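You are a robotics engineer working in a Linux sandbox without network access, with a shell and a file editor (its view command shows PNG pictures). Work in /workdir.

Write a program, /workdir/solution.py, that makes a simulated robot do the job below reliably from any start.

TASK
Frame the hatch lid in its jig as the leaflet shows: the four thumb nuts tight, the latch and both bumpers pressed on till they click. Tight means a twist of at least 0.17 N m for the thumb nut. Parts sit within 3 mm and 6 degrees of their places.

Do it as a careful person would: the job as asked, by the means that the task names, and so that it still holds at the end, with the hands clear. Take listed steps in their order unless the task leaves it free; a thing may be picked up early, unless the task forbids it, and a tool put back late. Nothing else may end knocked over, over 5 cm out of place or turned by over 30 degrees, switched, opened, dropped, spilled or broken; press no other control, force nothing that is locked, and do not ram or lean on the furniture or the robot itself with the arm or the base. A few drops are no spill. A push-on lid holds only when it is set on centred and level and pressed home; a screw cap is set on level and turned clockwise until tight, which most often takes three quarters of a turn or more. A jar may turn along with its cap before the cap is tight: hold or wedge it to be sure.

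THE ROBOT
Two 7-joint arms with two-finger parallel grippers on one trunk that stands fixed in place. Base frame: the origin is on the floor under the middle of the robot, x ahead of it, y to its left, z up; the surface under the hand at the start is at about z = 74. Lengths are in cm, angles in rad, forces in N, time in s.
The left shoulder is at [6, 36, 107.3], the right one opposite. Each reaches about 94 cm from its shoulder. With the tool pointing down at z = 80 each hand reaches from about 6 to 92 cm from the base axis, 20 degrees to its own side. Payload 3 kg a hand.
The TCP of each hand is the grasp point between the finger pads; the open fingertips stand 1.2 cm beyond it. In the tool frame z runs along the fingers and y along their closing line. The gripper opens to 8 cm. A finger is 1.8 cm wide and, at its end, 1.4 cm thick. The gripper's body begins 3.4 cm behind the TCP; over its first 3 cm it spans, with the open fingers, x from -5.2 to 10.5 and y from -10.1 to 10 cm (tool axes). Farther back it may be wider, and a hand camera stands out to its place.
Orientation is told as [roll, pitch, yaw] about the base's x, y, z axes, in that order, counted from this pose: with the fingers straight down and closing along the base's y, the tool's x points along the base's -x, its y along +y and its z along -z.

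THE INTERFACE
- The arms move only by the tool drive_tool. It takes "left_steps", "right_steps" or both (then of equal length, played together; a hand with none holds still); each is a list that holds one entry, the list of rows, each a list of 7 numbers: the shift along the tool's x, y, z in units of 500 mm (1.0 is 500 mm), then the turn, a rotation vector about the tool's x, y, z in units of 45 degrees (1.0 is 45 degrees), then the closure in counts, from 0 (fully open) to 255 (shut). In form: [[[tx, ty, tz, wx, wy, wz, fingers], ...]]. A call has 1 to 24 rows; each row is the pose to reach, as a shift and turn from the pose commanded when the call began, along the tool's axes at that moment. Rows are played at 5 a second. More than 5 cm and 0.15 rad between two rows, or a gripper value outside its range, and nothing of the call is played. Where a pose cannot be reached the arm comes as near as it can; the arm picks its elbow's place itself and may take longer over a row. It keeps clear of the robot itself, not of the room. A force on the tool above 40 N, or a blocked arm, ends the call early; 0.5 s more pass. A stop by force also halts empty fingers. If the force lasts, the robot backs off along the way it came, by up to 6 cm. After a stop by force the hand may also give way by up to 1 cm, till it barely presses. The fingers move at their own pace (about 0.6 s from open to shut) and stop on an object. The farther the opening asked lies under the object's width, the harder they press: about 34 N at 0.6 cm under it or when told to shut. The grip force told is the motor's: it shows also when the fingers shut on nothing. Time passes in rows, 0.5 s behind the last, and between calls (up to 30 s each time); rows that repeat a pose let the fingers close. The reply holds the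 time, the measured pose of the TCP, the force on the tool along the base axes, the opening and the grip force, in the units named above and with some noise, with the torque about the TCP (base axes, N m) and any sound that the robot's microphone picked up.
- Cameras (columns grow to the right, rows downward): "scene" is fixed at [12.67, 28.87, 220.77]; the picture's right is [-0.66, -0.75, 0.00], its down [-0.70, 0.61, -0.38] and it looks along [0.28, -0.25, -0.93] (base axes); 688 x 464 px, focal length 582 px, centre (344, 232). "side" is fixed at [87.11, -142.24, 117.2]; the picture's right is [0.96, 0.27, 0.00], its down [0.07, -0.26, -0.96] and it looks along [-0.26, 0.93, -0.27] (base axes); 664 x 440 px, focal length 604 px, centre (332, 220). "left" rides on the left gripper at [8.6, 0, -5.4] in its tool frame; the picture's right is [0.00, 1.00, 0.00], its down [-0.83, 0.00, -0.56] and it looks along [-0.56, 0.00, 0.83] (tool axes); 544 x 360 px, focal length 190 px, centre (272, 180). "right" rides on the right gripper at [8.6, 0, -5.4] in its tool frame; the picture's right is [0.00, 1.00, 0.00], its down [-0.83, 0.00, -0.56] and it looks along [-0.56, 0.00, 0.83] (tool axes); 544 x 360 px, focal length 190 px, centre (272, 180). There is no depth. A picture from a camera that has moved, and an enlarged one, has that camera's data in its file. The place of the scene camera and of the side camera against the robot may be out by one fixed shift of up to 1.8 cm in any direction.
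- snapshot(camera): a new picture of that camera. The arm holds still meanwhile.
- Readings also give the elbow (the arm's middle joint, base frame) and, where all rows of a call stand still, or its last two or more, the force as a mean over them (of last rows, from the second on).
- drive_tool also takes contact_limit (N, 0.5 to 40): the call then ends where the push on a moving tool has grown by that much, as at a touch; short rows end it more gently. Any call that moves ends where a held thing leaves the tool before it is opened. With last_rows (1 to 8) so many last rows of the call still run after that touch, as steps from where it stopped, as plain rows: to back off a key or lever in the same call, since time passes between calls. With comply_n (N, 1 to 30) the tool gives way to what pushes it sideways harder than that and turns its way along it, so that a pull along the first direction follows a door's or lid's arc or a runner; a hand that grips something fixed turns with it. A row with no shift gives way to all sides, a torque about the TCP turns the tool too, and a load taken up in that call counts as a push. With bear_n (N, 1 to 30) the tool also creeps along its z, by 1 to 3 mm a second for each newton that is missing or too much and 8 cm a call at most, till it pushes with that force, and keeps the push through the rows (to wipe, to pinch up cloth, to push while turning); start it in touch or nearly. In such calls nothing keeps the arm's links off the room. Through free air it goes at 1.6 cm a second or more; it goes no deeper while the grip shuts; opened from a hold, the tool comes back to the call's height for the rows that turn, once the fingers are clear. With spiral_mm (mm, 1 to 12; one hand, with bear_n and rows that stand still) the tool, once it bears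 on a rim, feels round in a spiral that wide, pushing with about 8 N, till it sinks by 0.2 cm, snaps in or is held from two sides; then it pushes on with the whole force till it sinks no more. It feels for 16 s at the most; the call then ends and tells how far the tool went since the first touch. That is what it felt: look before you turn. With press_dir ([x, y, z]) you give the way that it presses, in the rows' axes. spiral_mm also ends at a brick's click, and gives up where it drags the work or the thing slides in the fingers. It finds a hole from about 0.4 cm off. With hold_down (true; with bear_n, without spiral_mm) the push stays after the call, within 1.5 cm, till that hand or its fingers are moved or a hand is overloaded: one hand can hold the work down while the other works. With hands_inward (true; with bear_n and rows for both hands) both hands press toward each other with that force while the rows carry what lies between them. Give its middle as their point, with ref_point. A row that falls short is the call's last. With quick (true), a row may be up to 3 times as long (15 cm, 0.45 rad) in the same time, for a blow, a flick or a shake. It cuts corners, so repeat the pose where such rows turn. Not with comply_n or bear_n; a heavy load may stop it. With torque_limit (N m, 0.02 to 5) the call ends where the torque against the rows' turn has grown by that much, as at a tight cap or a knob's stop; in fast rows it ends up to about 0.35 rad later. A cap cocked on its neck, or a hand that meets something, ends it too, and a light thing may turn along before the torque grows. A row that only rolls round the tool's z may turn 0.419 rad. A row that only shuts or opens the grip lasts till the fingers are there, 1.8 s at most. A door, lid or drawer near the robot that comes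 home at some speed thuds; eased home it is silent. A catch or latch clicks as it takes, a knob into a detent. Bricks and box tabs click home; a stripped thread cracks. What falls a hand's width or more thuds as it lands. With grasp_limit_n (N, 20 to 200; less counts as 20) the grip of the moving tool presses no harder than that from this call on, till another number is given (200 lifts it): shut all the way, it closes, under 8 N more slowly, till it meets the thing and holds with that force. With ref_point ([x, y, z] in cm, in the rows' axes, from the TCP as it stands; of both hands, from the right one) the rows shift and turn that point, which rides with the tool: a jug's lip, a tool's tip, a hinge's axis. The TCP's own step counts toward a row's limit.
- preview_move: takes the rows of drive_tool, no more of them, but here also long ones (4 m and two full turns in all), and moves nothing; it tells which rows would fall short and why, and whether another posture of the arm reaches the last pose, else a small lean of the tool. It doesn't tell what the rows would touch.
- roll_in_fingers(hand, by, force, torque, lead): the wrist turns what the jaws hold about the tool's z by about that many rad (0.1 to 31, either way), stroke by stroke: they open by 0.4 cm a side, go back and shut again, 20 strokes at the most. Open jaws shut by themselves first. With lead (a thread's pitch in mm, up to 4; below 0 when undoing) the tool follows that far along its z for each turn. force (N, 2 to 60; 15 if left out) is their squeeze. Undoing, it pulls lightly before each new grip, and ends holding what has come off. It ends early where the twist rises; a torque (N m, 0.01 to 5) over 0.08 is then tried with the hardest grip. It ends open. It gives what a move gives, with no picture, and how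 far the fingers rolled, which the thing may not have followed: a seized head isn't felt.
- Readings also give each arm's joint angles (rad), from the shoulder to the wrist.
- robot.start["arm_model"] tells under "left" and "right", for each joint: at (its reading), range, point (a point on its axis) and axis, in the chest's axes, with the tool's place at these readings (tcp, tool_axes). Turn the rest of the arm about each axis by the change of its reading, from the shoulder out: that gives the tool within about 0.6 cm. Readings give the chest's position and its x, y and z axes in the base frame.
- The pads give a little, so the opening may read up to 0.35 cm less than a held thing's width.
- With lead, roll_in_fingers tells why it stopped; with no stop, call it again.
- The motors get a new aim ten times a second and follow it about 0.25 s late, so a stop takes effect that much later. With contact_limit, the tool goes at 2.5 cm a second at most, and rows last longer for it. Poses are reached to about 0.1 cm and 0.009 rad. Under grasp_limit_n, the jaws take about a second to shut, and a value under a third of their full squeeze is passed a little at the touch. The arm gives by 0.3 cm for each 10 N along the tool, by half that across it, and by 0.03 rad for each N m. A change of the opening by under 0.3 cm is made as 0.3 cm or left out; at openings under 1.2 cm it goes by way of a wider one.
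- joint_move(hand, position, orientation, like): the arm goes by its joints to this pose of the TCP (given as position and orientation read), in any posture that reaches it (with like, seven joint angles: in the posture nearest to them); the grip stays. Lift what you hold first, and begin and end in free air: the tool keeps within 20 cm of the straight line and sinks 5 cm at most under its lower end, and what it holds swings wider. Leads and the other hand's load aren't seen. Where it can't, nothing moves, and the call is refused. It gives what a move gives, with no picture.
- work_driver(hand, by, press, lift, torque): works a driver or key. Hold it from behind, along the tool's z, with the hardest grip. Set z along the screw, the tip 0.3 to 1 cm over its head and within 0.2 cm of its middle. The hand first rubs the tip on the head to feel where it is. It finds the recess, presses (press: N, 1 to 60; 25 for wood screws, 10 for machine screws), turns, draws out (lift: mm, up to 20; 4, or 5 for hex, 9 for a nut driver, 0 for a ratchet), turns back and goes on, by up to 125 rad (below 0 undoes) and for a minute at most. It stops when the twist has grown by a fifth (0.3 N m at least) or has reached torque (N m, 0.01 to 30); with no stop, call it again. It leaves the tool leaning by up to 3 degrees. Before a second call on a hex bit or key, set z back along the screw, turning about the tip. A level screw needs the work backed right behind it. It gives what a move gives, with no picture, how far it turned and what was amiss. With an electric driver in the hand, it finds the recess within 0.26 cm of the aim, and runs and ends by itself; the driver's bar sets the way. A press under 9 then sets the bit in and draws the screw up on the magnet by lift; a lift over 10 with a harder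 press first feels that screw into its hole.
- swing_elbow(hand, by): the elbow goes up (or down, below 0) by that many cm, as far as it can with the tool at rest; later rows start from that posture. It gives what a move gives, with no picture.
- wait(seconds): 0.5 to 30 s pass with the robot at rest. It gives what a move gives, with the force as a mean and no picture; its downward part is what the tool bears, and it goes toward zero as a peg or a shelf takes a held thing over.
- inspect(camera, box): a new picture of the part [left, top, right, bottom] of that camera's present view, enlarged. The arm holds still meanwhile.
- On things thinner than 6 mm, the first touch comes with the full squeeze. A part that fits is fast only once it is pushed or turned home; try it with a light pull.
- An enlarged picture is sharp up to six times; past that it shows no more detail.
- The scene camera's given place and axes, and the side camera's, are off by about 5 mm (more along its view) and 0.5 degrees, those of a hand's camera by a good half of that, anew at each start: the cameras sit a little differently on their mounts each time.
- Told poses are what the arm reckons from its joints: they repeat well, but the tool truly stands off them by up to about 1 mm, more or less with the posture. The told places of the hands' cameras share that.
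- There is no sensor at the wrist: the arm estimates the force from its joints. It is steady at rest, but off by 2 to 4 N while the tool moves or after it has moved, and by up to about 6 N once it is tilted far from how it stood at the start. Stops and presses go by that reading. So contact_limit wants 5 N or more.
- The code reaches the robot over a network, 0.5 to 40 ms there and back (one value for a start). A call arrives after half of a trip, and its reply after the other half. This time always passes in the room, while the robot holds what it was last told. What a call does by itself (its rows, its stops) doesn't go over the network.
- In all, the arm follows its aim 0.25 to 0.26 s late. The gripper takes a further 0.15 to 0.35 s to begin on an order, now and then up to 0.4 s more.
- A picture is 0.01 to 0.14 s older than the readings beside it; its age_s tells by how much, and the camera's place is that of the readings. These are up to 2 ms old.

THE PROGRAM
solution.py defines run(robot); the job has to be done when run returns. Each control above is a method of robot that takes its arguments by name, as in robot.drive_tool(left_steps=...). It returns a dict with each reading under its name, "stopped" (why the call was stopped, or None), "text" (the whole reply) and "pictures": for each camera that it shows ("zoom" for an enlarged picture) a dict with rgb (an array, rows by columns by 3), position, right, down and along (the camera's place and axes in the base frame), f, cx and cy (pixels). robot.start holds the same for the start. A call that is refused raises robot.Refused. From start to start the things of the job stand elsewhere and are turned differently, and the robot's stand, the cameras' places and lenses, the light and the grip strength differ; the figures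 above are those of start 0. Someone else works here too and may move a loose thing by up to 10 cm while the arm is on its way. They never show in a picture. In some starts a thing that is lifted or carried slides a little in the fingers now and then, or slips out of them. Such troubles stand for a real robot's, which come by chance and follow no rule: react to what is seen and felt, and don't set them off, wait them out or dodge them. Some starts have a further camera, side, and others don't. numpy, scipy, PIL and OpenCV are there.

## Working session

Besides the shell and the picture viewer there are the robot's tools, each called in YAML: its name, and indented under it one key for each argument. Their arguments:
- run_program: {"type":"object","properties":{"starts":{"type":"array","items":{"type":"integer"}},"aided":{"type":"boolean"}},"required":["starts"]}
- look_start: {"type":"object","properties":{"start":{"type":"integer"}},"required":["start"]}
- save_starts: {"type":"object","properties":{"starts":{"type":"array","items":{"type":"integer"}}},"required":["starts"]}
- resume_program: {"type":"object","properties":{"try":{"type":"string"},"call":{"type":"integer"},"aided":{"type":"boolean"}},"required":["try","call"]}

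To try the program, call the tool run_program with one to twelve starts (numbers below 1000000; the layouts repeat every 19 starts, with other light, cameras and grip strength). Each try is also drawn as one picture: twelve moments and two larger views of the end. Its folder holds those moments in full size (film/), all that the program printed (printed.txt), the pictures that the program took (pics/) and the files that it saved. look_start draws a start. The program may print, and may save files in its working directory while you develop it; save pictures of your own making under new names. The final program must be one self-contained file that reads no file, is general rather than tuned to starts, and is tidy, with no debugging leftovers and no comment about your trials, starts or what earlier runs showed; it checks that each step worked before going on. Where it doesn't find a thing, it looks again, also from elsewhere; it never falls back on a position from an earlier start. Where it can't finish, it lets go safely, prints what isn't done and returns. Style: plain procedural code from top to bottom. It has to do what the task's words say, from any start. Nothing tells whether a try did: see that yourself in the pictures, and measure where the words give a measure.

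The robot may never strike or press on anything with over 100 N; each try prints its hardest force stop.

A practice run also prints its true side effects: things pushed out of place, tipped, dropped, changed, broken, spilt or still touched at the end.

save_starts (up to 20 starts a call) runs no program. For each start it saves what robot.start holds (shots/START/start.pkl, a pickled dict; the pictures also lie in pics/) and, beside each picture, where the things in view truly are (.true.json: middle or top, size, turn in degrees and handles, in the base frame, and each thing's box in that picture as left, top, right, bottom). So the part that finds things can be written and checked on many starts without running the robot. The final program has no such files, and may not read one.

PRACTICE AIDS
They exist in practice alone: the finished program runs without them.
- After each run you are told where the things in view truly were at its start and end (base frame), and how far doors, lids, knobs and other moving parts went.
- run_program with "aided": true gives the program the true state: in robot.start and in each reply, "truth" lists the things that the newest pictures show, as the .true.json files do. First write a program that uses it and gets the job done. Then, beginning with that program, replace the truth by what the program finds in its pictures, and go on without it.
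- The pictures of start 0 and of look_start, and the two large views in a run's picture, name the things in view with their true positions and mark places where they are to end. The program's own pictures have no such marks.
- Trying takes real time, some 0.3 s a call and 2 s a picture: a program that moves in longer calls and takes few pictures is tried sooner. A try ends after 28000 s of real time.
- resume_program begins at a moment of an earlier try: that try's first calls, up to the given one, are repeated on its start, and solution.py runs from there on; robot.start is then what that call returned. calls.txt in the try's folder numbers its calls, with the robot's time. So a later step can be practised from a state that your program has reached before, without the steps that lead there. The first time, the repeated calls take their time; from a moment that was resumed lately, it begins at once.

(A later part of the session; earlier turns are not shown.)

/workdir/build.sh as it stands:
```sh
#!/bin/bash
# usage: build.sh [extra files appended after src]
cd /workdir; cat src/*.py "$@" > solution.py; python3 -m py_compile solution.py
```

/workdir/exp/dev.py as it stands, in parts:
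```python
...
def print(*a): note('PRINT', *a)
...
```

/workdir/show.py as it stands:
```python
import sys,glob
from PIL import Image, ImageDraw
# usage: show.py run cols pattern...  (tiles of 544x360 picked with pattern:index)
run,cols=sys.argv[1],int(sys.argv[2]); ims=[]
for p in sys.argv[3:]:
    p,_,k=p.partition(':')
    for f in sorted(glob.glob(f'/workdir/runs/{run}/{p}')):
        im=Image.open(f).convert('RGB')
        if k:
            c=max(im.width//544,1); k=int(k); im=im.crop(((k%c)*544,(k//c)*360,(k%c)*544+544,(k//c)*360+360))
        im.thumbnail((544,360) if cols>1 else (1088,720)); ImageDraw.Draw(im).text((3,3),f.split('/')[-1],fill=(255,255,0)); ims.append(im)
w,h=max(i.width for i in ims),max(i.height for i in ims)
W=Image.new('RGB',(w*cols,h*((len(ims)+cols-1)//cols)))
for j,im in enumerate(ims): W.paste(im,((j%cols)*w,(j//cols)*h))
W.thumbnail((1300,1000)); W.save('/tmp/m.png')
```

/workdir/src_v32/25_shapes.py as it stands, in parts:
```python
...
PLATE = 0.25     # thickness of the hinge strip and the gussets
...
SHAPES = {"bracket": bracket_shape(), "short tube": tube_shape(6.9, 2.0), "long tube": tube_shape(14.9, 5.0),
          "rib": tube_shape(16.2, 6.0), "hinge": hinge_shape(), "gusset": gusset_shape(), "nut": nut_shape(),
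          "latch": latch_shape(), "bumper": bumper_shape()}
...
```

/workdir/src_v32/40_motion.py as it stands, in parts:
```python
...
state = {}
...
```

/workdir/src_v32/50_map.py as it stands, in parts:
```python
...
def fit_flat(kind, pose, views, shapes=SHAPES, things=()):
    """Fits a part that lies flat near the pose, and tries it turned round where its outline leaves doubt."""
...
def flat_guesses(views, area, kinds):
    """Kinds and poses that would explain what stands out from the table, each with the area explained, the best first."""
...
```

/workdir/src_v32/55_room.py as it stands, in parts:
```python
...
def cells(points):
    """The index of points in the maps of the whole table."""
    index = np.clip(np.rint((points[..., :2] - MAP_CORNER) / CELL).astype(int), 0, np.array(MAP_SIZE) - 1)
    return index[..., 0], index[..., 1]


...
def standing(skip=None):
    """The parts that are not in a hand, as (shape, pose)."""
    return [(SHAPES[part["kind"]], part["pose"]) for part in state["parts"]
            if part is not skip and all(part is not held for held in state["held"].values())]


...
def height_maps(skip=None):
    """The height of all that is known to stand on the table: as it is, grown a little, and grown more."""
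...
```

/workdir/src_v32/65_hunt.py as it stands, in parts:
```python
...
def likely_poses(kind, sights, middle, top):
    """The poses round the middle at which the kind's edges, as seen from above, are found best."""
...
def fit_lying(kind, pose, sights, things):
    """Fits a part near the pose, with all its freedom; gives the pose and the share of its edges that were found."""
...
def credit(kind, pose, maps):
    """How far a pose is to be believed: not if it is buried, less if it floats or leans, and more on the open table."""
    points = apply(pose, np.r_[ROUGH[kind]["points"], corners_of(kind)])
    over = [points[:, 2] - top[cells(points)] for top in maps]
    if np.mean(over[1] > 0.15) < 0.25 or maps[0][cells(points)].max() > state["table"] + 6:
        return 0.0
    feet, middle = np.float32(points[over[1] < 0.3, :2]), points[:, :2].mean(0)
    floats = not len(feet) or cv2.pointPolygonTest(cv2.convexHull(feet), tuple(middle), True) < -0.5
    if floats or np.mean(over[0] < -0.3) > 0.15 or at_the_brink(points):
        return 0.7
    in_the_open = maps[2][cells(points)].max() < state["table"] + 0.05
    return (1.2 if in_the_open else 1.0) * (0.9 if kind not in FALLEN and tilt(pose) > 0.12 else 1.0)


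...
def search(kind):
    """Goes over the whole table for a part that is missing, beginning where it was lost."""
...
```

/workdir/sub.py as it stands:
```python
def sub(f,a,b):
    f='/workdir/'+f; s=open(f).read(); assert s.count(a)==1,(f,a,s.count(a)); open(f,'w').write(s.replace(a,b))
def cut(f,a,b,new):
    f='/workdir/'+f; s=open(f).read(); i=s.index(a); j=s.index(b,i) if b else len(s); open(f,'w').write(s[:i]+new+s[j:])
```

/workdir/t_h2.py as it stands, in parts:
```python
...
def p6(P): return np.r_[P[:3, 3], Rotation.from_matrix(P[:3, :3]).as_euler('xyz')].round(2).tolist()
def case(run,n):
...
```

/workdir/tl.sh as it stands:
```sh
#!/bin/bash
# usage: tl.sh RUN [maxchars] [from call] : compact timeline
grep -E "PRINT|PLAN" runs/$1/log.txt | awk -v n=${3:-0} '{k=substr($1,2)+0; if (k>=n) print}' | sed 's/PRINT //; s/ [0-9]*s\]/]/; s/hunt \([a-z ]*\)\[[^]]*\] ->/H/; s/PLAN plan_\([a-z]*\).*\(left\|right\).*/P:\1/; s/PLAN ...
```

View /tmp/m.png

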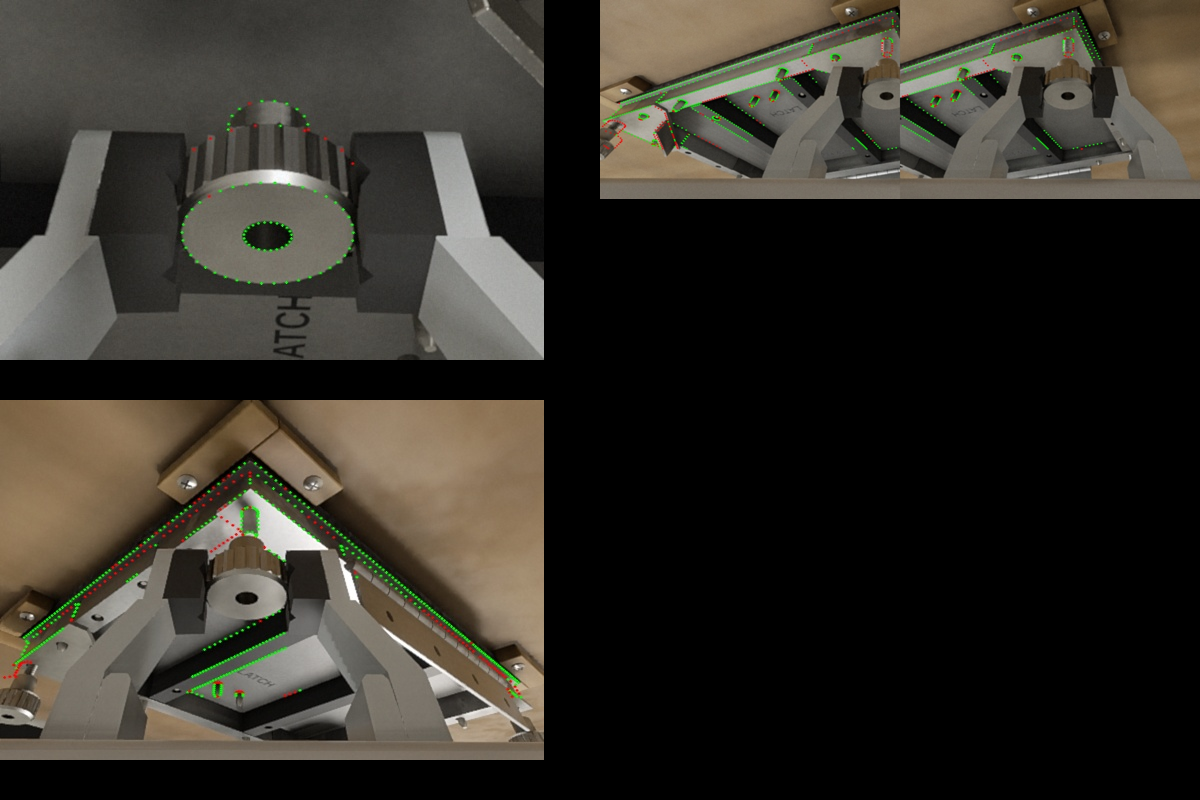

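```bash
cd /workdir && python3 show.py '032*' 4 'film/11*'; ./tl.sh 032_start116 900 590; ./tl.sh 032_start116 500 950; ./tl.sh 032_start135 700 460; grep -E "hunt" runs/032_start116/log.txt runs/032_start135/log.txt | cut -c1-160
```

```text
[600] fitted: nut|[600] C[0.0, 0.0, 1.85, 3.14, 0.0, 2.75] to [62.1, 17.9, -0.4] True|[605] the nut is not where it was|[623] H [49.16, 5.42, 75.78, -3.14, -0.03, 3.13] 0.67|[623] gone [('bumper', [53.0, -19.0])]|[623] P:righting|[652] H [51.13, 13.97, 74.49, -0.31, 0.94, -0.05] 0.77|[652] P:righting|[679] H [52.84, 22.95, 74.08, -0.03, 0.03, -0.0] 0.69|[679] C[0.0, 0.0, 1.85, 3.14, 0.0, 1.96] to [62.1, 17.9, 0.4] True|[758] fitted: nut|[758] C[-0.34, 0.14, 2.12, 3.14, -0.42, -0.39] to [71.0, 5.0, 0.0] False|[773] C[0.0, 0.0, 1.85, 3.14, 0.0, 1.96] to [79.9, 17.9, -1.2] True|[853] fitted: nut|[853] C[-0.37, 0.0, 2.12, 3.14, 0.42, 3.14] to [71.0, -4.0, 1.6] False|[867] C[0.0, 0.0, 1.85, 3.14, 0.0, -2.75] to [79.9, -7.9, 2.0] True|[945] fitted: nut|[945] C[0.0, 0.0, 2.65, 3.14, 0.0, 3.14] to [65.2, 5.0, -0.0] True|[986] fitted: latch|[1001] H [52.59, -18.97, 74.0, 0.0, -0.01, 0.0] 0.89|[10

[986] fitted: latch|[1001] H [52.59, -18.97, 74.0, 0.0, -0.01, 0.0] 0.89|[1001] C[0.0, 0.0, 1.55, 3.14, 0.0, 2.75] to [62.1, 0.0, 1.6] True|[1027] fitted: bumper|[1027] C[0.0, 0.0, 1.55, 3.14, 0.0, 2.75] to [62.1, 10.0, 1.6] True|[1057] fitted: bumper|[1059] the lid is framed|

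[468] fitted: hinge|[468] C[2.93, 2.93, 1.65, 3.14, 0.0, -0.79] to [62.2, 17.9, -1.6] True|[470] the gusset is not where it was|[487] H [54.86, 36.55, 73.89, 0.14, 0.06, 2.34] 0.5|[487] C[2.93, 2.93, 1.65, 3.14, 0.0, 2.36] to [62.2, 17.9, -1.6] True|[518] fitted: gusset|[518] C[2.93, 2.93, 1.65, 3.14, 0.0, -0.79] to [62.2, -7.9, -0.0] True|[547] fitted: gusset|[547] C[0.0, 0.0, 1.85, 3.14, 0.0, 2.75] to [62.2, 17.9, -0.4] True|[629] fitted: nut|[629] C[0.0, 0.0, 1.85, -3.14, 0.0, -2.36] to [62.2, -7.9, -0.0] True|[710] fitted: nut|[710] C[-0.37, 0.0, 2.12, 3.14, 0.42, 3.14] to [71.1, 5.0, 0.0] False|[721] C[0.0, 0.0, 1.85, 3.14, 0.0, -0.0] to [80.0, 17.9, 0.8] True|[803] fitted: nut|[803] C[

runs/032_start116/log.txt:[371 570s] PRINT hunt rib [83.6, -18.9, 73.9] -> [83.04, -19.01, 73.86, -0.02, 0.0, 1.72] 0.92
runs/032_start116/log.txt:[623 1166s] PRINT hunt nut [57.4, 2.6, 74.0] -> [49.16, 5.42, 75.78, -3.14, -0.03, 3.13] 0.67
runs/032_start116/log.txt:[652 1224s] PRINT hunt nut [52.0, 14.0, 75.9] -> [51.13, 13.97, 74.49, -0.31, 0.94, -0.05] 0.77
runs/032_start116/log.txt:[679 1284s] PRINT hunt nut [53.0, 23.0, 74.1] -> [52.84, 22.95, 74.08, -0.03, 0.03, -0.0] 0.69
runs/032_start116/log.txt:[1001 2367s] PRINT hunt bumper [51.0, -15.5, 73.9] -> [52.59, -18.97, 74.0, 0.0, -0.01, 0.0] 0.89
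runs/032_start135/log.txt:[374 526s] PRINT hunt rib [83.5, -19.0, 74.1] -> [82.73, -19.16, 74.16, -0.0, -0.0, 1.73] 0.92
runs/032_start135/log.txt:[487 660s] PRINT hunt gusset [60.4, 35.8, 74.0] -> [54.86, 36.55, 73.89, 0.14, 0.06, 2.34] 0.5
```

View /tmp/m.png

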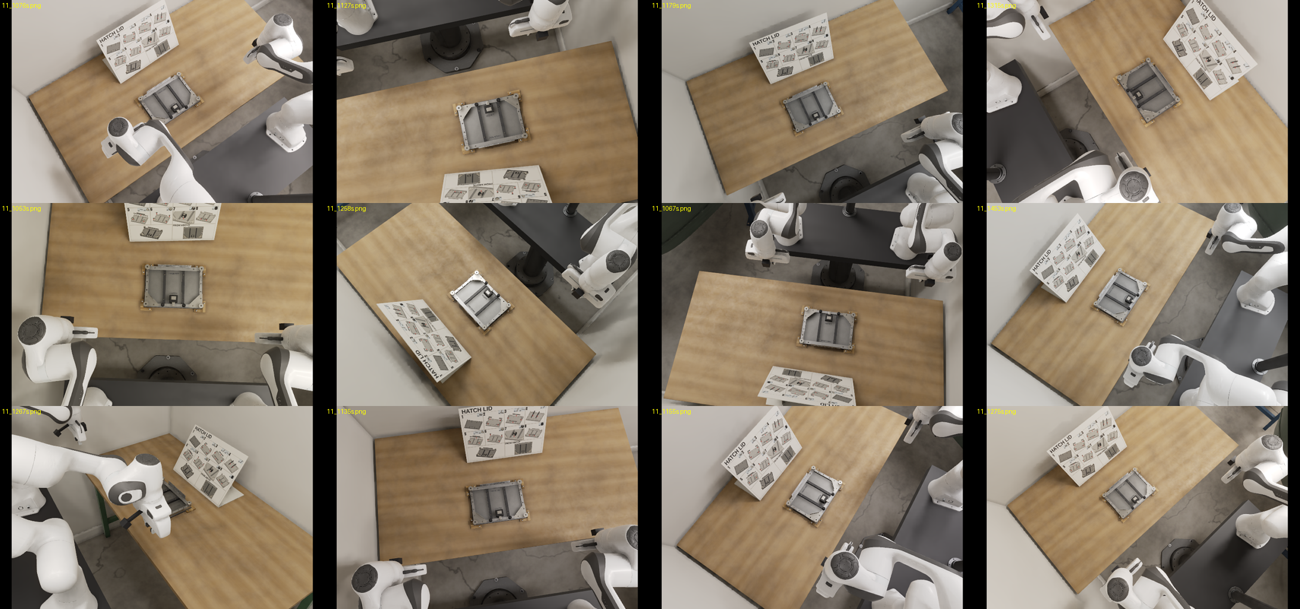

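```bash
cd /workdir && cat t_id.py; grep -E "see_loose" runs/032_start135/log.txt | grep -E "^\[4[789]" | cut -c1-130;  grep -E "^\[4[0-9][0-9] " runs/032_start116/log.txt | grep -A14 "PLAN hinge" | cut -c1-150; python3 lookat.py 032_start135:487:54:36:9; python3 - <<'E'
from PIL import Image
import glob
m=Image.open('/tmp/m.png'); W=Image.new('RGB',(1200,900)); W.paste(m,(0,0))
import re
L=open('/workdir/runs/032_start116/log.txt').read(); f=re.search(r'fit (\S+see_loose)',L[L.index('PLAN hinge'):]).group(1)
a=Image.open(f'/workdir/runs/032_start116/{f}.jpg'); a.thumbnail((1200,500)); W.paste(a,(0,400)); W.save('/tmp/m.png')
E
```

```text
# usage: t_id.py RUN:N ... -> identify() offline
from t_h2 import *
import lookat
_bl=best_lying; R={}
def best_lying2(part,sights,g):
    R['out']=_bl(part,sights,g); R['maps']=height_maps(part); return R['out']
identify.__globals__['best_lying']=best_lying2
for a in sys.argv[1:]:
    run,n=a.split(':'); run=run if '_' in run else '023_start'+run; part,sights=case(run,int(n)); t=time.time()
    before=[(p['kind'],p6(p['pose'])[:2]) for p in state['parts']]
    ok=identify(part,sights); pose,share=R['out']
    after=[(p['kind'],p6(p['pose'])[:2]) for p in state['parts'] if p is not part]
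    diff=lambda A,B:[x for x in A if not any(x[0]==y[0] and length(np.subtract(x[1],y[1]))<.7 for y in B)]
    print(a,part['kind'],'OK' if ok else '--',p6(pose),round(share,2),'cr',credit(part['kind'],pose,R['maps']),'aside' if ok and part.get('aside') else '',*(['gone',diff(before,after)] if diff(before,after) else []),*(['new',diff(after,before)] if diff(after,before) else []),f'{time.time()-t:.0f}s',flush=True)
[470 620s] fit f0470_245_see_loose d [-0.717, 0.363, -0.0, -0.0, -0.0, 0.156] q 0.01 150 1
[491 677s] fit f0491_471_see_loose d [0.024, 0.112, 0.009, -0.0, 0.0, -0.002] q 0.5 153 1
[419 626s] PLAN hinge left [76.7, 44.0, 1.6] grip [1.05, 4.13, 2.31, 3.14, 0.14, 1.57] to [79.9, 5.0, -0.0] True
[423 630s] fit f0423_249_see_loose d [0.065, -0.045, 0.067, -0.0, 0.0, -0.007] q 0.68 313 2
[423 630s] fit f0423_250_see_loose d [-0.07, 0.046, 0.063, -0.0, -0.0, -0.007] q 0.57 278 2
[433 636s] fit f0433_251_see_held d [-0.054, 0.031, 0.083, -0.004, -0.0, -0.003] q 0.83 167 6
[440 642s] fit f0440_252_see_held d [0.041, -0.02, 0.026, 0.001, -0.0, 0.003] q 0.76 161 6
[440 642s] fit f0440_253_see_held d [0.042, -0.02, 0.024, 0.001, -0.0, 0.003] q 0.76 161 6
[440 642s] fit f0440_254_see_held d [0.0, -0.001, -0.001, 0.0, -0.0, 0.0] q 0.76 161 6
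[440 642s] fit f0440_255_see_held d [0.042, -0.02, 0.015, 0.0, -0.001, 0.003] q 0.76 162 6
[440 642s] fit f0440_256_see_held d [0.0, -0.001, 0.008, 0.001, 0.0, 0.0] q 0.76 161 6
[440 642s] fit f0440_257_see_held d [0.041, -0.018, 0.017, 0.001, -0.0, 0.003] q 0.75 164 6
[440 642s] fit f0440_258_see_held d [0.001, -0.002, 0.007, 0.0, 0.0, -0.001] q 0.76 161 6
[442 644s] fit f0442_259_see_lid d [-0.029, -0.204, 0.112, -0.0, -0.001, -0.001] q 0.67 986 2
[447 647s]  settle 0.058 5
[448 650s]  move thread_on l err [-0.024, 0.001, 0.002, -0.001, 0.001, -0.0] F [0.7, 0.5, -0.3] w 0.15 
[454 652s] fit f0454_260_see_held d [-0.033, -0.005, 0.019, 0.001, 0.001, -0.001] q 0.72 162 6
```

View /tmp/m.png

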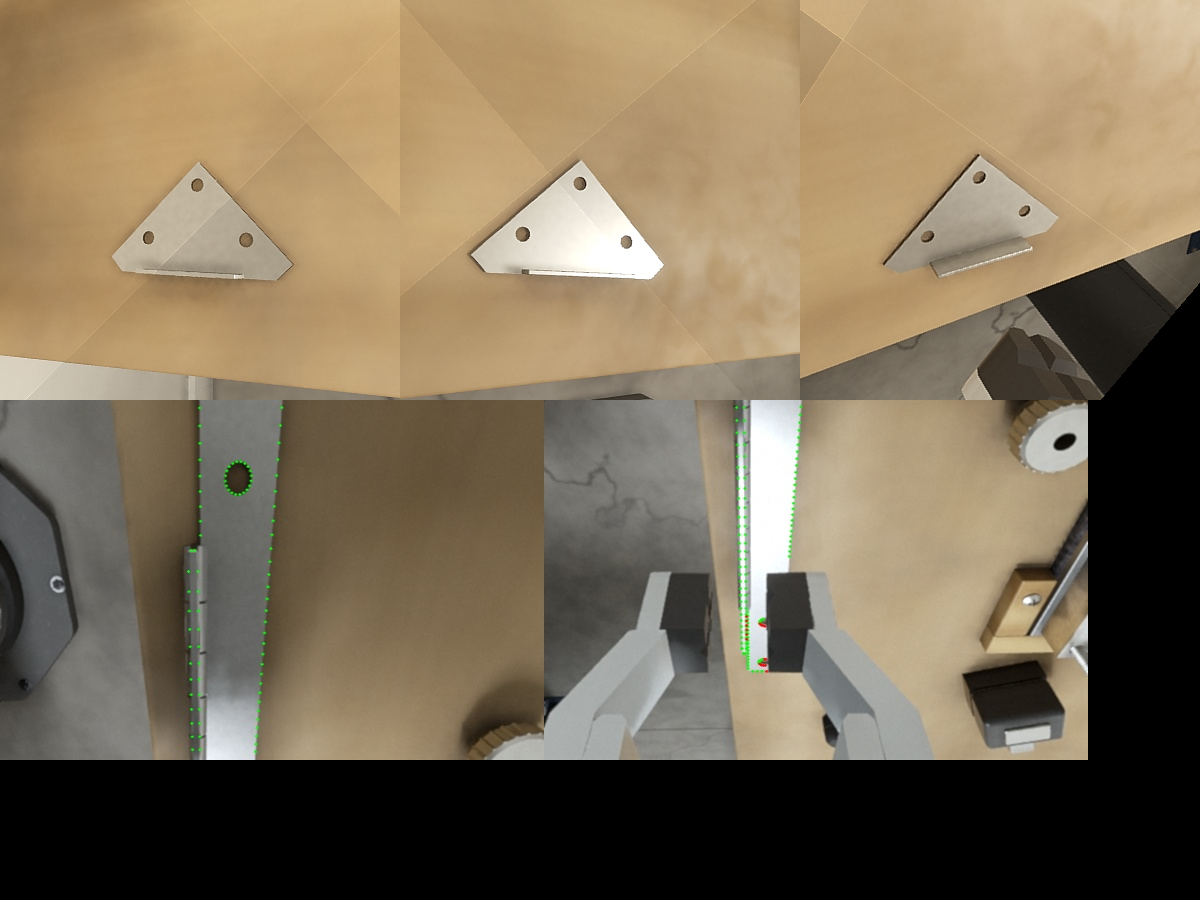

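```bash
cd /workdir && cat t_h2.py | head -30 && cat > /tmp/g.py <<'E'
import sys; sys.path.insert(0,'/workdir'); sys.argv=sys.argv[:1]
from t_h2 import *
part,sights=case('032_start135',487)
x,y=part['pose'][:2,3]; area=(x-18,x+18,y-18,y+18); print(p6(part['pose']), state['table'])
state['parts']=[p for p in state['parts'] if p is not part]
maps=height_maps(part)
for views in sights:
    for e,k,pose in flat_guesses(views,area,['gusset'])[:3]:
        p,s=fit_lying('gusset',pose,sights,standing(part)); f=fit_flat('gusset',pose,views)
        print(round(e),p6(pose),'->',p6(p),round(s,2),credit('gusset',p,maps),'| flat',p6(f[0]),round(f[1],2))
for pose in likely_poses('gusset',sights,part['pose'][:2,3],maps[0])[:6]:
    p,s=fit_lying('gusset',pose,sights,standing(part)); print(p6(pose),'->',p6(p),round(s,2),credit('gusset',p,maps))
E
python3 /tmp/g.py 2>&1 | cut -c1-220
```

```text
from off import *
def p6(P): return np.r_[P[:3, 3], Rotation.from_matrix(P[:3, :3]).as_euler('xyz')].round(2).tolist()
def case(run,n):
    part,sights,*rest=pickle.load(open(f'runs/{run}/lost{n:04d}.pkl','rb'))
    if rest:
        state.update(rest[0]); return part,sights
    st=[s for s in sorted(glob.glob(f'runs/{run}/state*.pkl')) if int(s[-8:-4])<=n][-1]; state.update(pickle.load(open(st,'rb')))
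    old=[eval(l.split('->')[1].split(']')[0]+']') for l in open(f'runs/{run}/log.txt') if l.startswith(f'[{n} ') and '-> [' in l]
    state['parts']=[p for p in state['parts'] if not(p['kind']==part['kind'] and (np.abs(p['pose']-part['pose']).max()<1e-6 or old and length(p['pose'][:2,3]-old[0][:2])<.4))]
    prev=[s for s in sorted(glob.glob(f'runs/{run}/state*.pkl')) if int(s[-8:-4])<n]
    if prev:
        P=pickle.load(open(prev[-1],'rb'))['parts']
        state['parts']=[p for p in state['parts'] if 'merit' not in p or any(q['kind']==p['kind'] and length(q['pose'][:2,3]-p['pose'][:2,3])<1 for q in P)]
    return part,sights
def mk(p): 
    P=np.eye(4); P[:3,:3]=Rotation.from_euler('xyz',p[3:]).as_matrix(); P[:3,3]=p[:3]; return P
if __name__=='__main__':
  for run,n,true in (('022_start72',153,[51.93,-11.6,75.0,0,0,.4]),('022_start64',944,[61.82,-24.05,74.88,3.05,1.53,-1.33])):
    me,sights=case(run,n); k=me['kind']
    pose,share=fit_lying(k,mk(true),sights,standing(me)); print('true',p6(pose),share,[round(fit(SHAPES[k],pose,v,(0.12,.12,.12,0,0,0),(.05,.05,.05,.01,.01,.01))[1],2) for v in sights], state['lid'][2,3])
    for g in likely_poses(k,sights,me['pose'][:2,3],height_maps(me)[0]):
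        p,s=fit_lying(k,g,sights,standing(me)); print('  ',p6(g),p6(p),round(s,2))
    ims=[draw(min(vs,key=lambda v:length(project(v,pose[:3,3])[0]-(272,180))),SHAPES[k],pose,k=2) for vs in sights]
    cs=[project(min(vs,key=lambda v:length(project(v,pose[:3,3])[0]-(272,180))),apply(pose,SHAPES[k]['points']).mean(0))[0]*2 for vs in sights]
    Image.fromarray(np.hstack([np.array(Image.fromarray(im).crop((c[0]-210,c[1]-180,c[0]+210,c[1]+180))) for im,c in zip(ims,cs)])).save(f'/tmp/c{n}.png')
  W=Image.new('RGB',(1260,720)); W.paste(Image.open('/tmp/c153.png'),(0,0)); W.paste(Image.open('/tmp/c944.png'),(0,360)); W.save('/tmp/m.png')
[60.42, 35.82, 73.97, 0.0, 0.0, 2.57] 74.07907595884785
249 [54.82, 36.17, 74.08, 0.0, 0.0, 2.18] -> [54.86, 36.59, 73.92, 0.0, 0.0, 2.31] 0.87 0.0 | flat [54.85, 36.53, 74.08, 0.0, 0.0, 2.31] 0.87
189 [51.44, 34.87, 74.08, 0.0, 0.0, 0.0] -> [51.49, 35.35, 73.8, 0.02, -0.01, -0.02] 0.16 0.0 | flat [51.28, 34.81, 74.08, -0.0, -0.0, -0.05] 0.15
182 [51.7, 38.77, 74.08, 0.0, 0.0, -1.65] -> [51.59, 38.3, 74.13, -0.13, 0.03, -1.62] 0.2 1.08 | flat [51.45, 38.09, 74.08, -0.0, -0.0, -1.61] 0.24
256 [54.81, 36.24, 74.08, 0.0, 0.0, 2.18] -> [54.86, 36.59, 73.92, 0.0, 0.0, 2.31] 0.87 0.0 | flat [54.84, 36.65, 74.08, -0.0, -0.0, 2.31] 0.89
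188 [51.43, 34.94, 74.08, 0.0, 0.0, 0.0] -> [51.31, 35.34, 74.07, -0.06, 0.07, -0.05] 0.22 1.2 | flat [51.48, 35.39, 74.08, 0.0, -0.0, -0.05] 0.27
187 [51.69, 38.84, 74.08, 0.0, 0.0, -1.65] -> [51.43, 38.28, 73.85, -0.13, 0.09, -1.62] 0.22 0.0 | flat [51.51, 38.98, 74.08, -0.0, 0.0, -1.62] 0.15
272 [54.63, 36.72, 74.08, 0.0, 0.0, 2.32] -> [54.86, 36.59, 73.92, 0.0, 0.0, 2.31] 0.87 0.0 | flat [54.96, 36.63, 74.08, -0.0, 0.0, 2.31] 0.9
208 [50.99, 38.28, 74.08, 0.0, 0.0, -1.65] -> [51.41, 38.22, 73.94, -0.17, 0.04, -1.62] 0.22 0.7 | flat [50.82, 37.53, 74.08, -0.0, 0.0, -1.62] 0.28
196 [50.73, 35.42, 74.08, 0.0, 0.0, 0.0] -> [51.06, 35.86, 73.7, 0.01, -0.04, -0.04] 0.18 0.0 | flat [51.31, 35.57, 74.08, 0.0, -0.0, -0.05] 0.23
[54.92, 36.82, 74.08, 0.0, 0.0, 2.33] -> [54.86, 36.59, 73.92, 0.0, 0.0, 2.31] 0.87 0.0
[54.92, 36.82, 74.32, 0.0, -0.3, 2.33] -> [54.86, 36.59, 73.91, 0.0, 0.0, 2.31] 0.87 0.0
[54.92, 36.82, 74.32, 0.3, 0.0, 2.33] -> [54.86, 36.59, 73.91, 0.0, 0.0, 2.31] 0.87 0.0
[69.42, 23.82, 77.84, -0.33, 0.45, -2.22] -> [69.13, 23.68, 77.93, -0.37, 0.44, -2.3] 0.4 0.7
[71.92, 23.82, 77.44, -0.47, 0.29, -2.64] -> [71.81, 23.75, 77.83, -0.47, 0.27, -2.6] 0.38 0.7
[71.42, 23.82, 77.43, -0.49, 0.44, -2.36] -> [71.72, 24.24, 77.48, -0.42, 0.49, -2.34] 0.44 0.7
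```

```bash
cd /workdir && grep -E "^\[(39[0-9]|4[01][0-9]|60[0-5]) " runs/032_start116/log.txt | grep -v see_held | cut -c1-170 | head -24; ls runs/032_start116/film; sed -n '400p;420p;520p;600p;605p' runs/032_start116/calls.txt; python3 show.py 032_start116 3 'film/0[2-7]*'
```

```text
[397 602s] fit f0397_244_see_lid d [-0.054, -0.055, 0.009, 0.001, 0.003, 0.002] q 0.69 1775 4
[398 602s] fit f0398_245_see_seated d [-0.058, -0.013, 0.005, -0.003, 0.003, -0.0] q 0.89 628 5
[398 602s] PRINT fitted: rib
[398 603s] PLAN hinge left [48.6, 0.9, 3.1] grip [1.05, 0.0, 2.2, -3.14, 0.0, -1.57] to [76.7, 44.0, 1.6] False
[400 606s] CALL joint_move {'hand': 'right', 'position': [38, -37, 101.92456857860884], 'orientation': [0, 0, 0], 'like': [0, -0.5625, 0, 2.6, 0, 0.8, 0]} None {} t 469.5
[404 609s] fit f0404_246_see_loose d [0.021, 0.009, 0.008, -0.0, 0.0, 0.001] q 0.81 224 2
[404 609s] fit f0404_247_see_loose d [-0.124, -0.058, -0.002, 0.0, 0.0, 0.001] q 0.44 202 2
[415 620s] ELBOW [34.5, 45.69, 119.99] [76.92, 44.93, 79.06]
[417 624s]  move set_down l err [-0.019, 0.031, -0.133, -0.002, 0.003, -0.001] F [1.1, -0.5, 3.4] w 0.15 
[418 625s] ELBOW [35.49, 43.6, 119.01] [76.67, 45.15, 76.12]
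[419 626s] PLAN hinge left [76.7, 44.0, 1.6] grip [1.05, 4.13, 2.31, 3.14, 0.14, 1.57] to [79.9, 5.0, -0.0] True
[600 1128s] fit f0600_306_see_seated d [-0.021, 0.064, 0.038, -0.02, -0.006, -0.0] q 0.84 215 3
[600 1128s] PRINT fitted: nut
[600 1128s] PLAN nut left [57.4, 2.6, 0.0] grip [0.0, 0.0, 1.85, 3.14, 0.0, 2.75] to [62.1, 17.9, -0.4] True
[602 1131s] CALL joint_move {'hand': 'right', 'position': [38, -37, 101.92456857860884], 'orientation': [0, 0, 0], 'like': [0, -0.5625, 0, 2.6, 0, 0.8, 0]} None {} t 715.
[605 1134s] fit f0605_307_see_loose d [0.817, 0.416, 0.0, -0.0, 0.0, -0.0] q 0.06 93 1
[605 1134s] PRINT the nut is not where it was
00_0s.png
01_45s.png
02_106s.png
03_156s.png
04_222s.png
05_311s.png
06_498s.png
07_688s.png
08_868s.png
09_1015s.png
10_1250s.png
11_1453s.png
400 469.5 s joint_move
420 498.0 s drive_tool
520 575.5 s drive_tool
600 710.4 s inspect
605 720.0 s inspect
```

View /tmp/m.png

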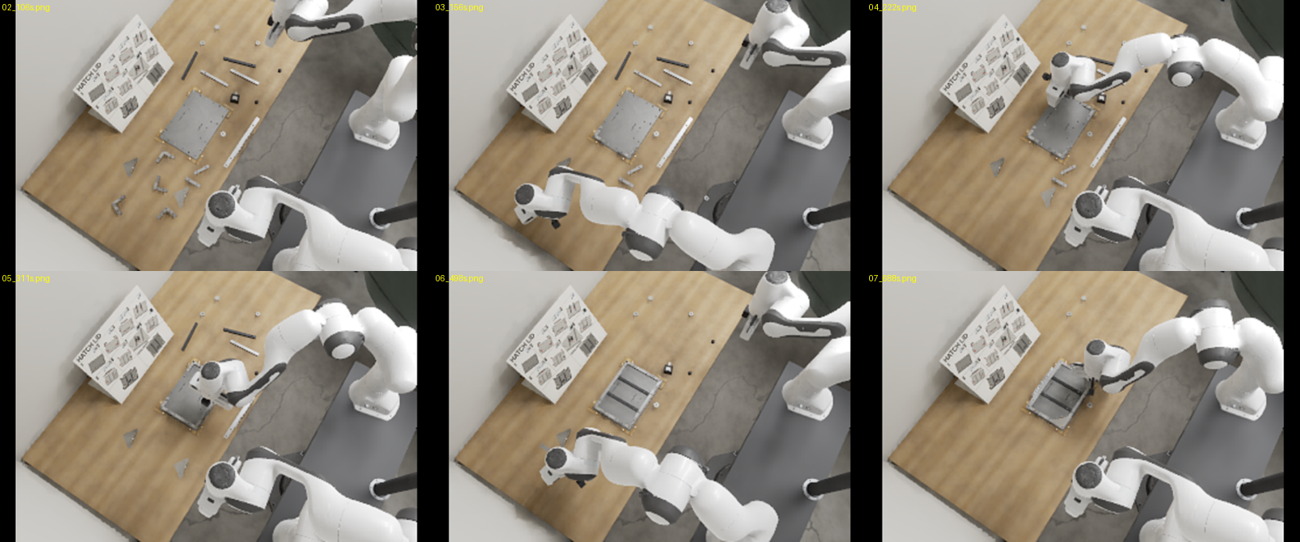

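```bash
cd /workdir && python3 - <<'E'
from sub import *
sub('src/65_hunt.py','''    if np.mean(over[1] > 0.15) < 0.25 or''','''    thin = (SHAPES[kind]["face_z"] == PLATE) & (maps[1][cells(points)] < state["lid"][2, 3] + 0.05)
    if np.mean(over[1] + 0.3 * thin > 0.15) < 0.25 or''')
E
python3 t_id.py 032_start135:487; python3 lookat.py 032_start116:623:52:4:7
```

```text
032_start135:487 gusset OK [54.86, 36.59, 73.92, 0.0, 0.0, 2.31] 1.05 cr 1.2  gone [('gusset', [60.42, 35.82])] 16s
```

View /tmp/m.png

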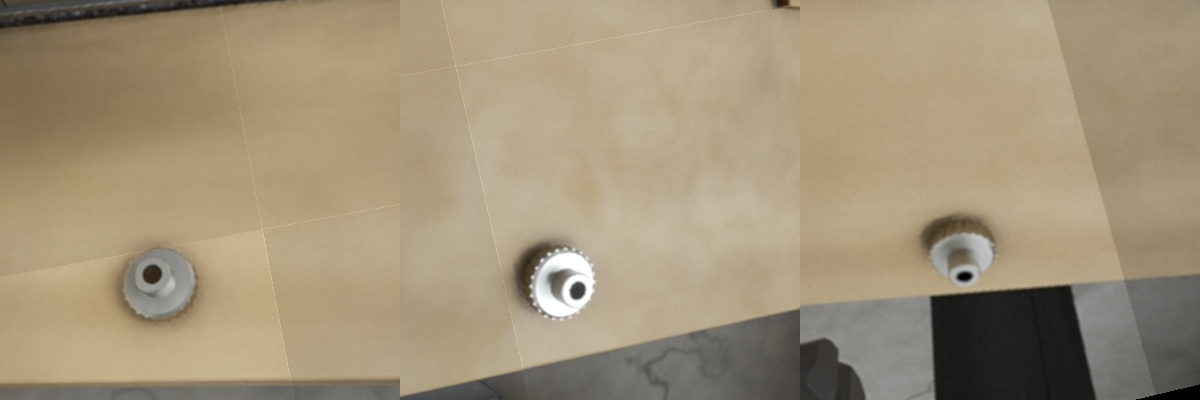

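```bash
cd /workdir && sed -n '594,606p' runs/032_start116/calls.txt | tr '\n' '|'; python3 show.py 032_start116 2 'f059*see_lid*' 'f0605*'
```

```text
594 688.0 s drive_tool|595 707.3 s roll_in_fingers|596 708.6 s drive_tool|597 710.0 s drive_tool|598 710.0 s inspect|599 710.1 s inspect|600 710.4 s inspect|601 714.0 s drive_tool|602 715.7 s joint_move|603 718.9 s drive_tool|604 719.9 s swing_elbow|605 720.0 s inspect|606 721.0 s drive_tool|
```

View /tmp/m.png

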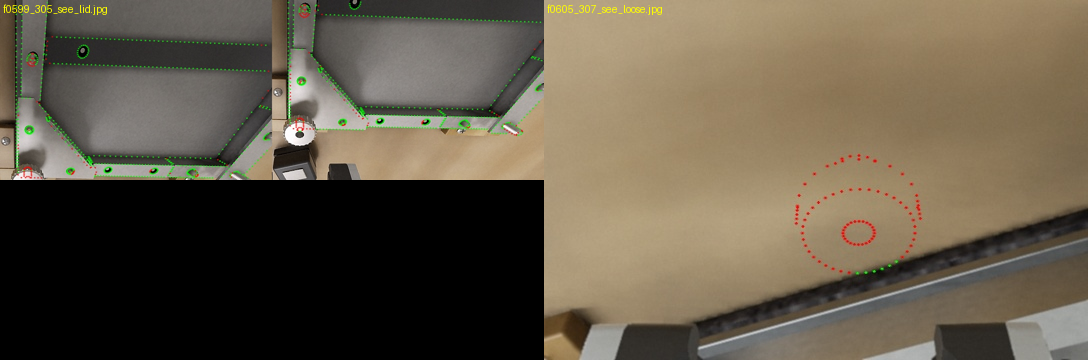

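```bash
cd /workdir && grep -h roll_in_fingers runs/032*/log.txt | sed 's/.*0.25} //; s/ t [0-9.]* \[.*//' | sed 's/[0-9]\+\.[0-9]\+ rad/X rad/g' | cut -c1-230 | sed 's/: [0-9.-]*[,}]/: N/g' | sort | uniq -c | sort -rn | head -8; grep -h roll_in_fingers runs/032_start106/log.txt | head -2 | cut -c1-420; for d in runs/032*; do echo -n "$(grep -c snap $d/log.txt)/$(grep ELBOW $d/log.txt | sed 's/[][,]//g' | sort -k5 -n -r | head -1 | awk '{print $5}') "; done; echo; grep -h surveyed runs/032*/log.txt | cut -c1-150; cat src/20_build.py
```

```text
     48 the twist at the wrist rose to the torque asked for {'fingers rolled': N 'strokes': N
      3 None {'fingers rolled': N 'strokes': N
[531 956s] CALL roll_in_fingers {'hand': 'right', 'by': 3.0, 'lead': 1.0, 'force': 30, 'torque': 0.25} the twist at the wrist rose to the torque asked for {'fingers rolled': 0.035, 'strokes': 2} t 551.6 [42.08, -7.92, 78.12] F [-0.9, 1.9, -1.8] w 3.74
[615 1367s] CALL roll_in_fingers {'hand': 'right', 'by': 3.0, 'lead': 1.0, 'force': 30, 'torque': 0.25} the twist at the wrist rose to the torque asked for {'fingers rolled': 0.035, 'strokes': 2} t 688.0 [60.02, -8.06, 78.14] F [-1.2, 0.8, -2.6] w 3.63
3/45.9 3/48.91 3/45.2 3/ 3/43.81 3/47.11 3/ 3/45.69 3/ 3/ 3/47.09 3/45.81 
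[92 202s] PRINT surveyed wall 62.952 {}
[89 193s] PRINT surveyed wall 63.018 {}
[89 228s] PRINT surveyed wall 62.771 {}
[90 238s] PRINT surveyed wall 62.807 {}
[90 271s] PRINT surveyed wall 62.739 {}
[92 250s] PRINT surveyed wall 62.771 {}
[91 245s] PRINT surveyed wall 62.804 {}
[89 238s] PRINT surveyed wall 62.738 {}
[90 213s] PRINT surveyed wall 62.653 {}
[90 192s] PRINT surveyed wall 63.016 {}
[92 213s] PRINT surveyed wall 62.729 {}
[91 206s] PRINT surveyed wall 62.795 {}

# ------------------------------------------------------------------ edge models

def new_shape():
    """Edge points with their directions, round posts, and the convex solids that hide them."""
    return dict(points=np.zeros((0, 3)), along=np.zeros((0, 3)), posts=[], solids=[], corners=[])


def add_line(shape, a, b, step=0.25):
    a, b = np.array(a, float), np.array(b, float)
    count = max(2, int(length(b - a) / step))
    share = (np.arange(count) + 1.0)[:, None] / (count + 1)
    shape["points"] = np.r_[shape["points"], a + share * (b - a)]
    shape["along"] = np.r_[shape["along"], np.tile((b - a) / length(b - a), (count, 1))]


def add_outline(shape, outline, z, step=0.25):
    for a, b in zip(outline, outline[1:] + outline[:1]):
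        add_line(shape, (*a, z), (*b, z), step)


def add_ring(shape, x, y, z, radius, count=20):
    turn = (np.arange(count) + 0.5) * 2 * PI / count
    c, s, zero = np.cos(turn), np.sin(turn), np.zeros(count)
    shape["points"] = np.r_[shape["points"], np.c_[x + radius * c, y + radius * s, zero + z]]
    shape["along"] = np.r_[shape["along"], np.c_[-s, c, zero]]


def add_solid(shape, corners):
    corners = np.array(corners, float)
    planes = ConvexHull(corners).equations
    shape["solids"].append(planes[np.unique(planes.round(4) + 0.0, axis=0, return_index=True)[1]])
    shape["corners"].append(corners)


def add_prism(shape, outline, z0, z1):
    add_solid(shape, [(x, y, z) for x, y in outline for z in (z0, z1)])


def add_post(shape, x, y, z0, z1, r0, r1):
    turn = np.arange(12) * PI / 6
    add_solid(shape, [(x + r * np.cos(t), y + r * np.sin(t), z) for t in turn for z, r in ((z0, r0), (z1, r1))])
    shape["posts"].append((x, y, z0, z1, r0, r1))


def add_shape(shape, other, pose):
    """Adds another shape that stands upright at pose."""
    shape["points"] = np.r_[shape["points"], apply(pose, other["points"])]
    shape["along"] = np.r_[shape["along"], other["along"] @ pose[:3, :3].T]
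    shape["solids"] += [planes @ inverse(pose) for planes in other["solids"]]
    shape["corners"] += [apply(pose, corners) for corners in other["corners"]]
    for x, y, z0, z1, r0, r1 in other["posts"]:
        x, y, z = apply(pose, (x, y, 0))
        shape["posts"].append((x, y, z + z0, z + z1, r0, r1))
    return shape


def rectangle(x0, x1, y0, y1):
    return [(x0, y0), (x1, y0), (x1, y1), (x0, y1)]
```

```bash
cd /workdir && grep -h -o -E "'heard': '[^']*'" runs/032*/log.txt | sort | uniq -c; ./build.sh exp/dev.py; cp -r src src_v33
```

```text
     36 'heard': 'snap'
```

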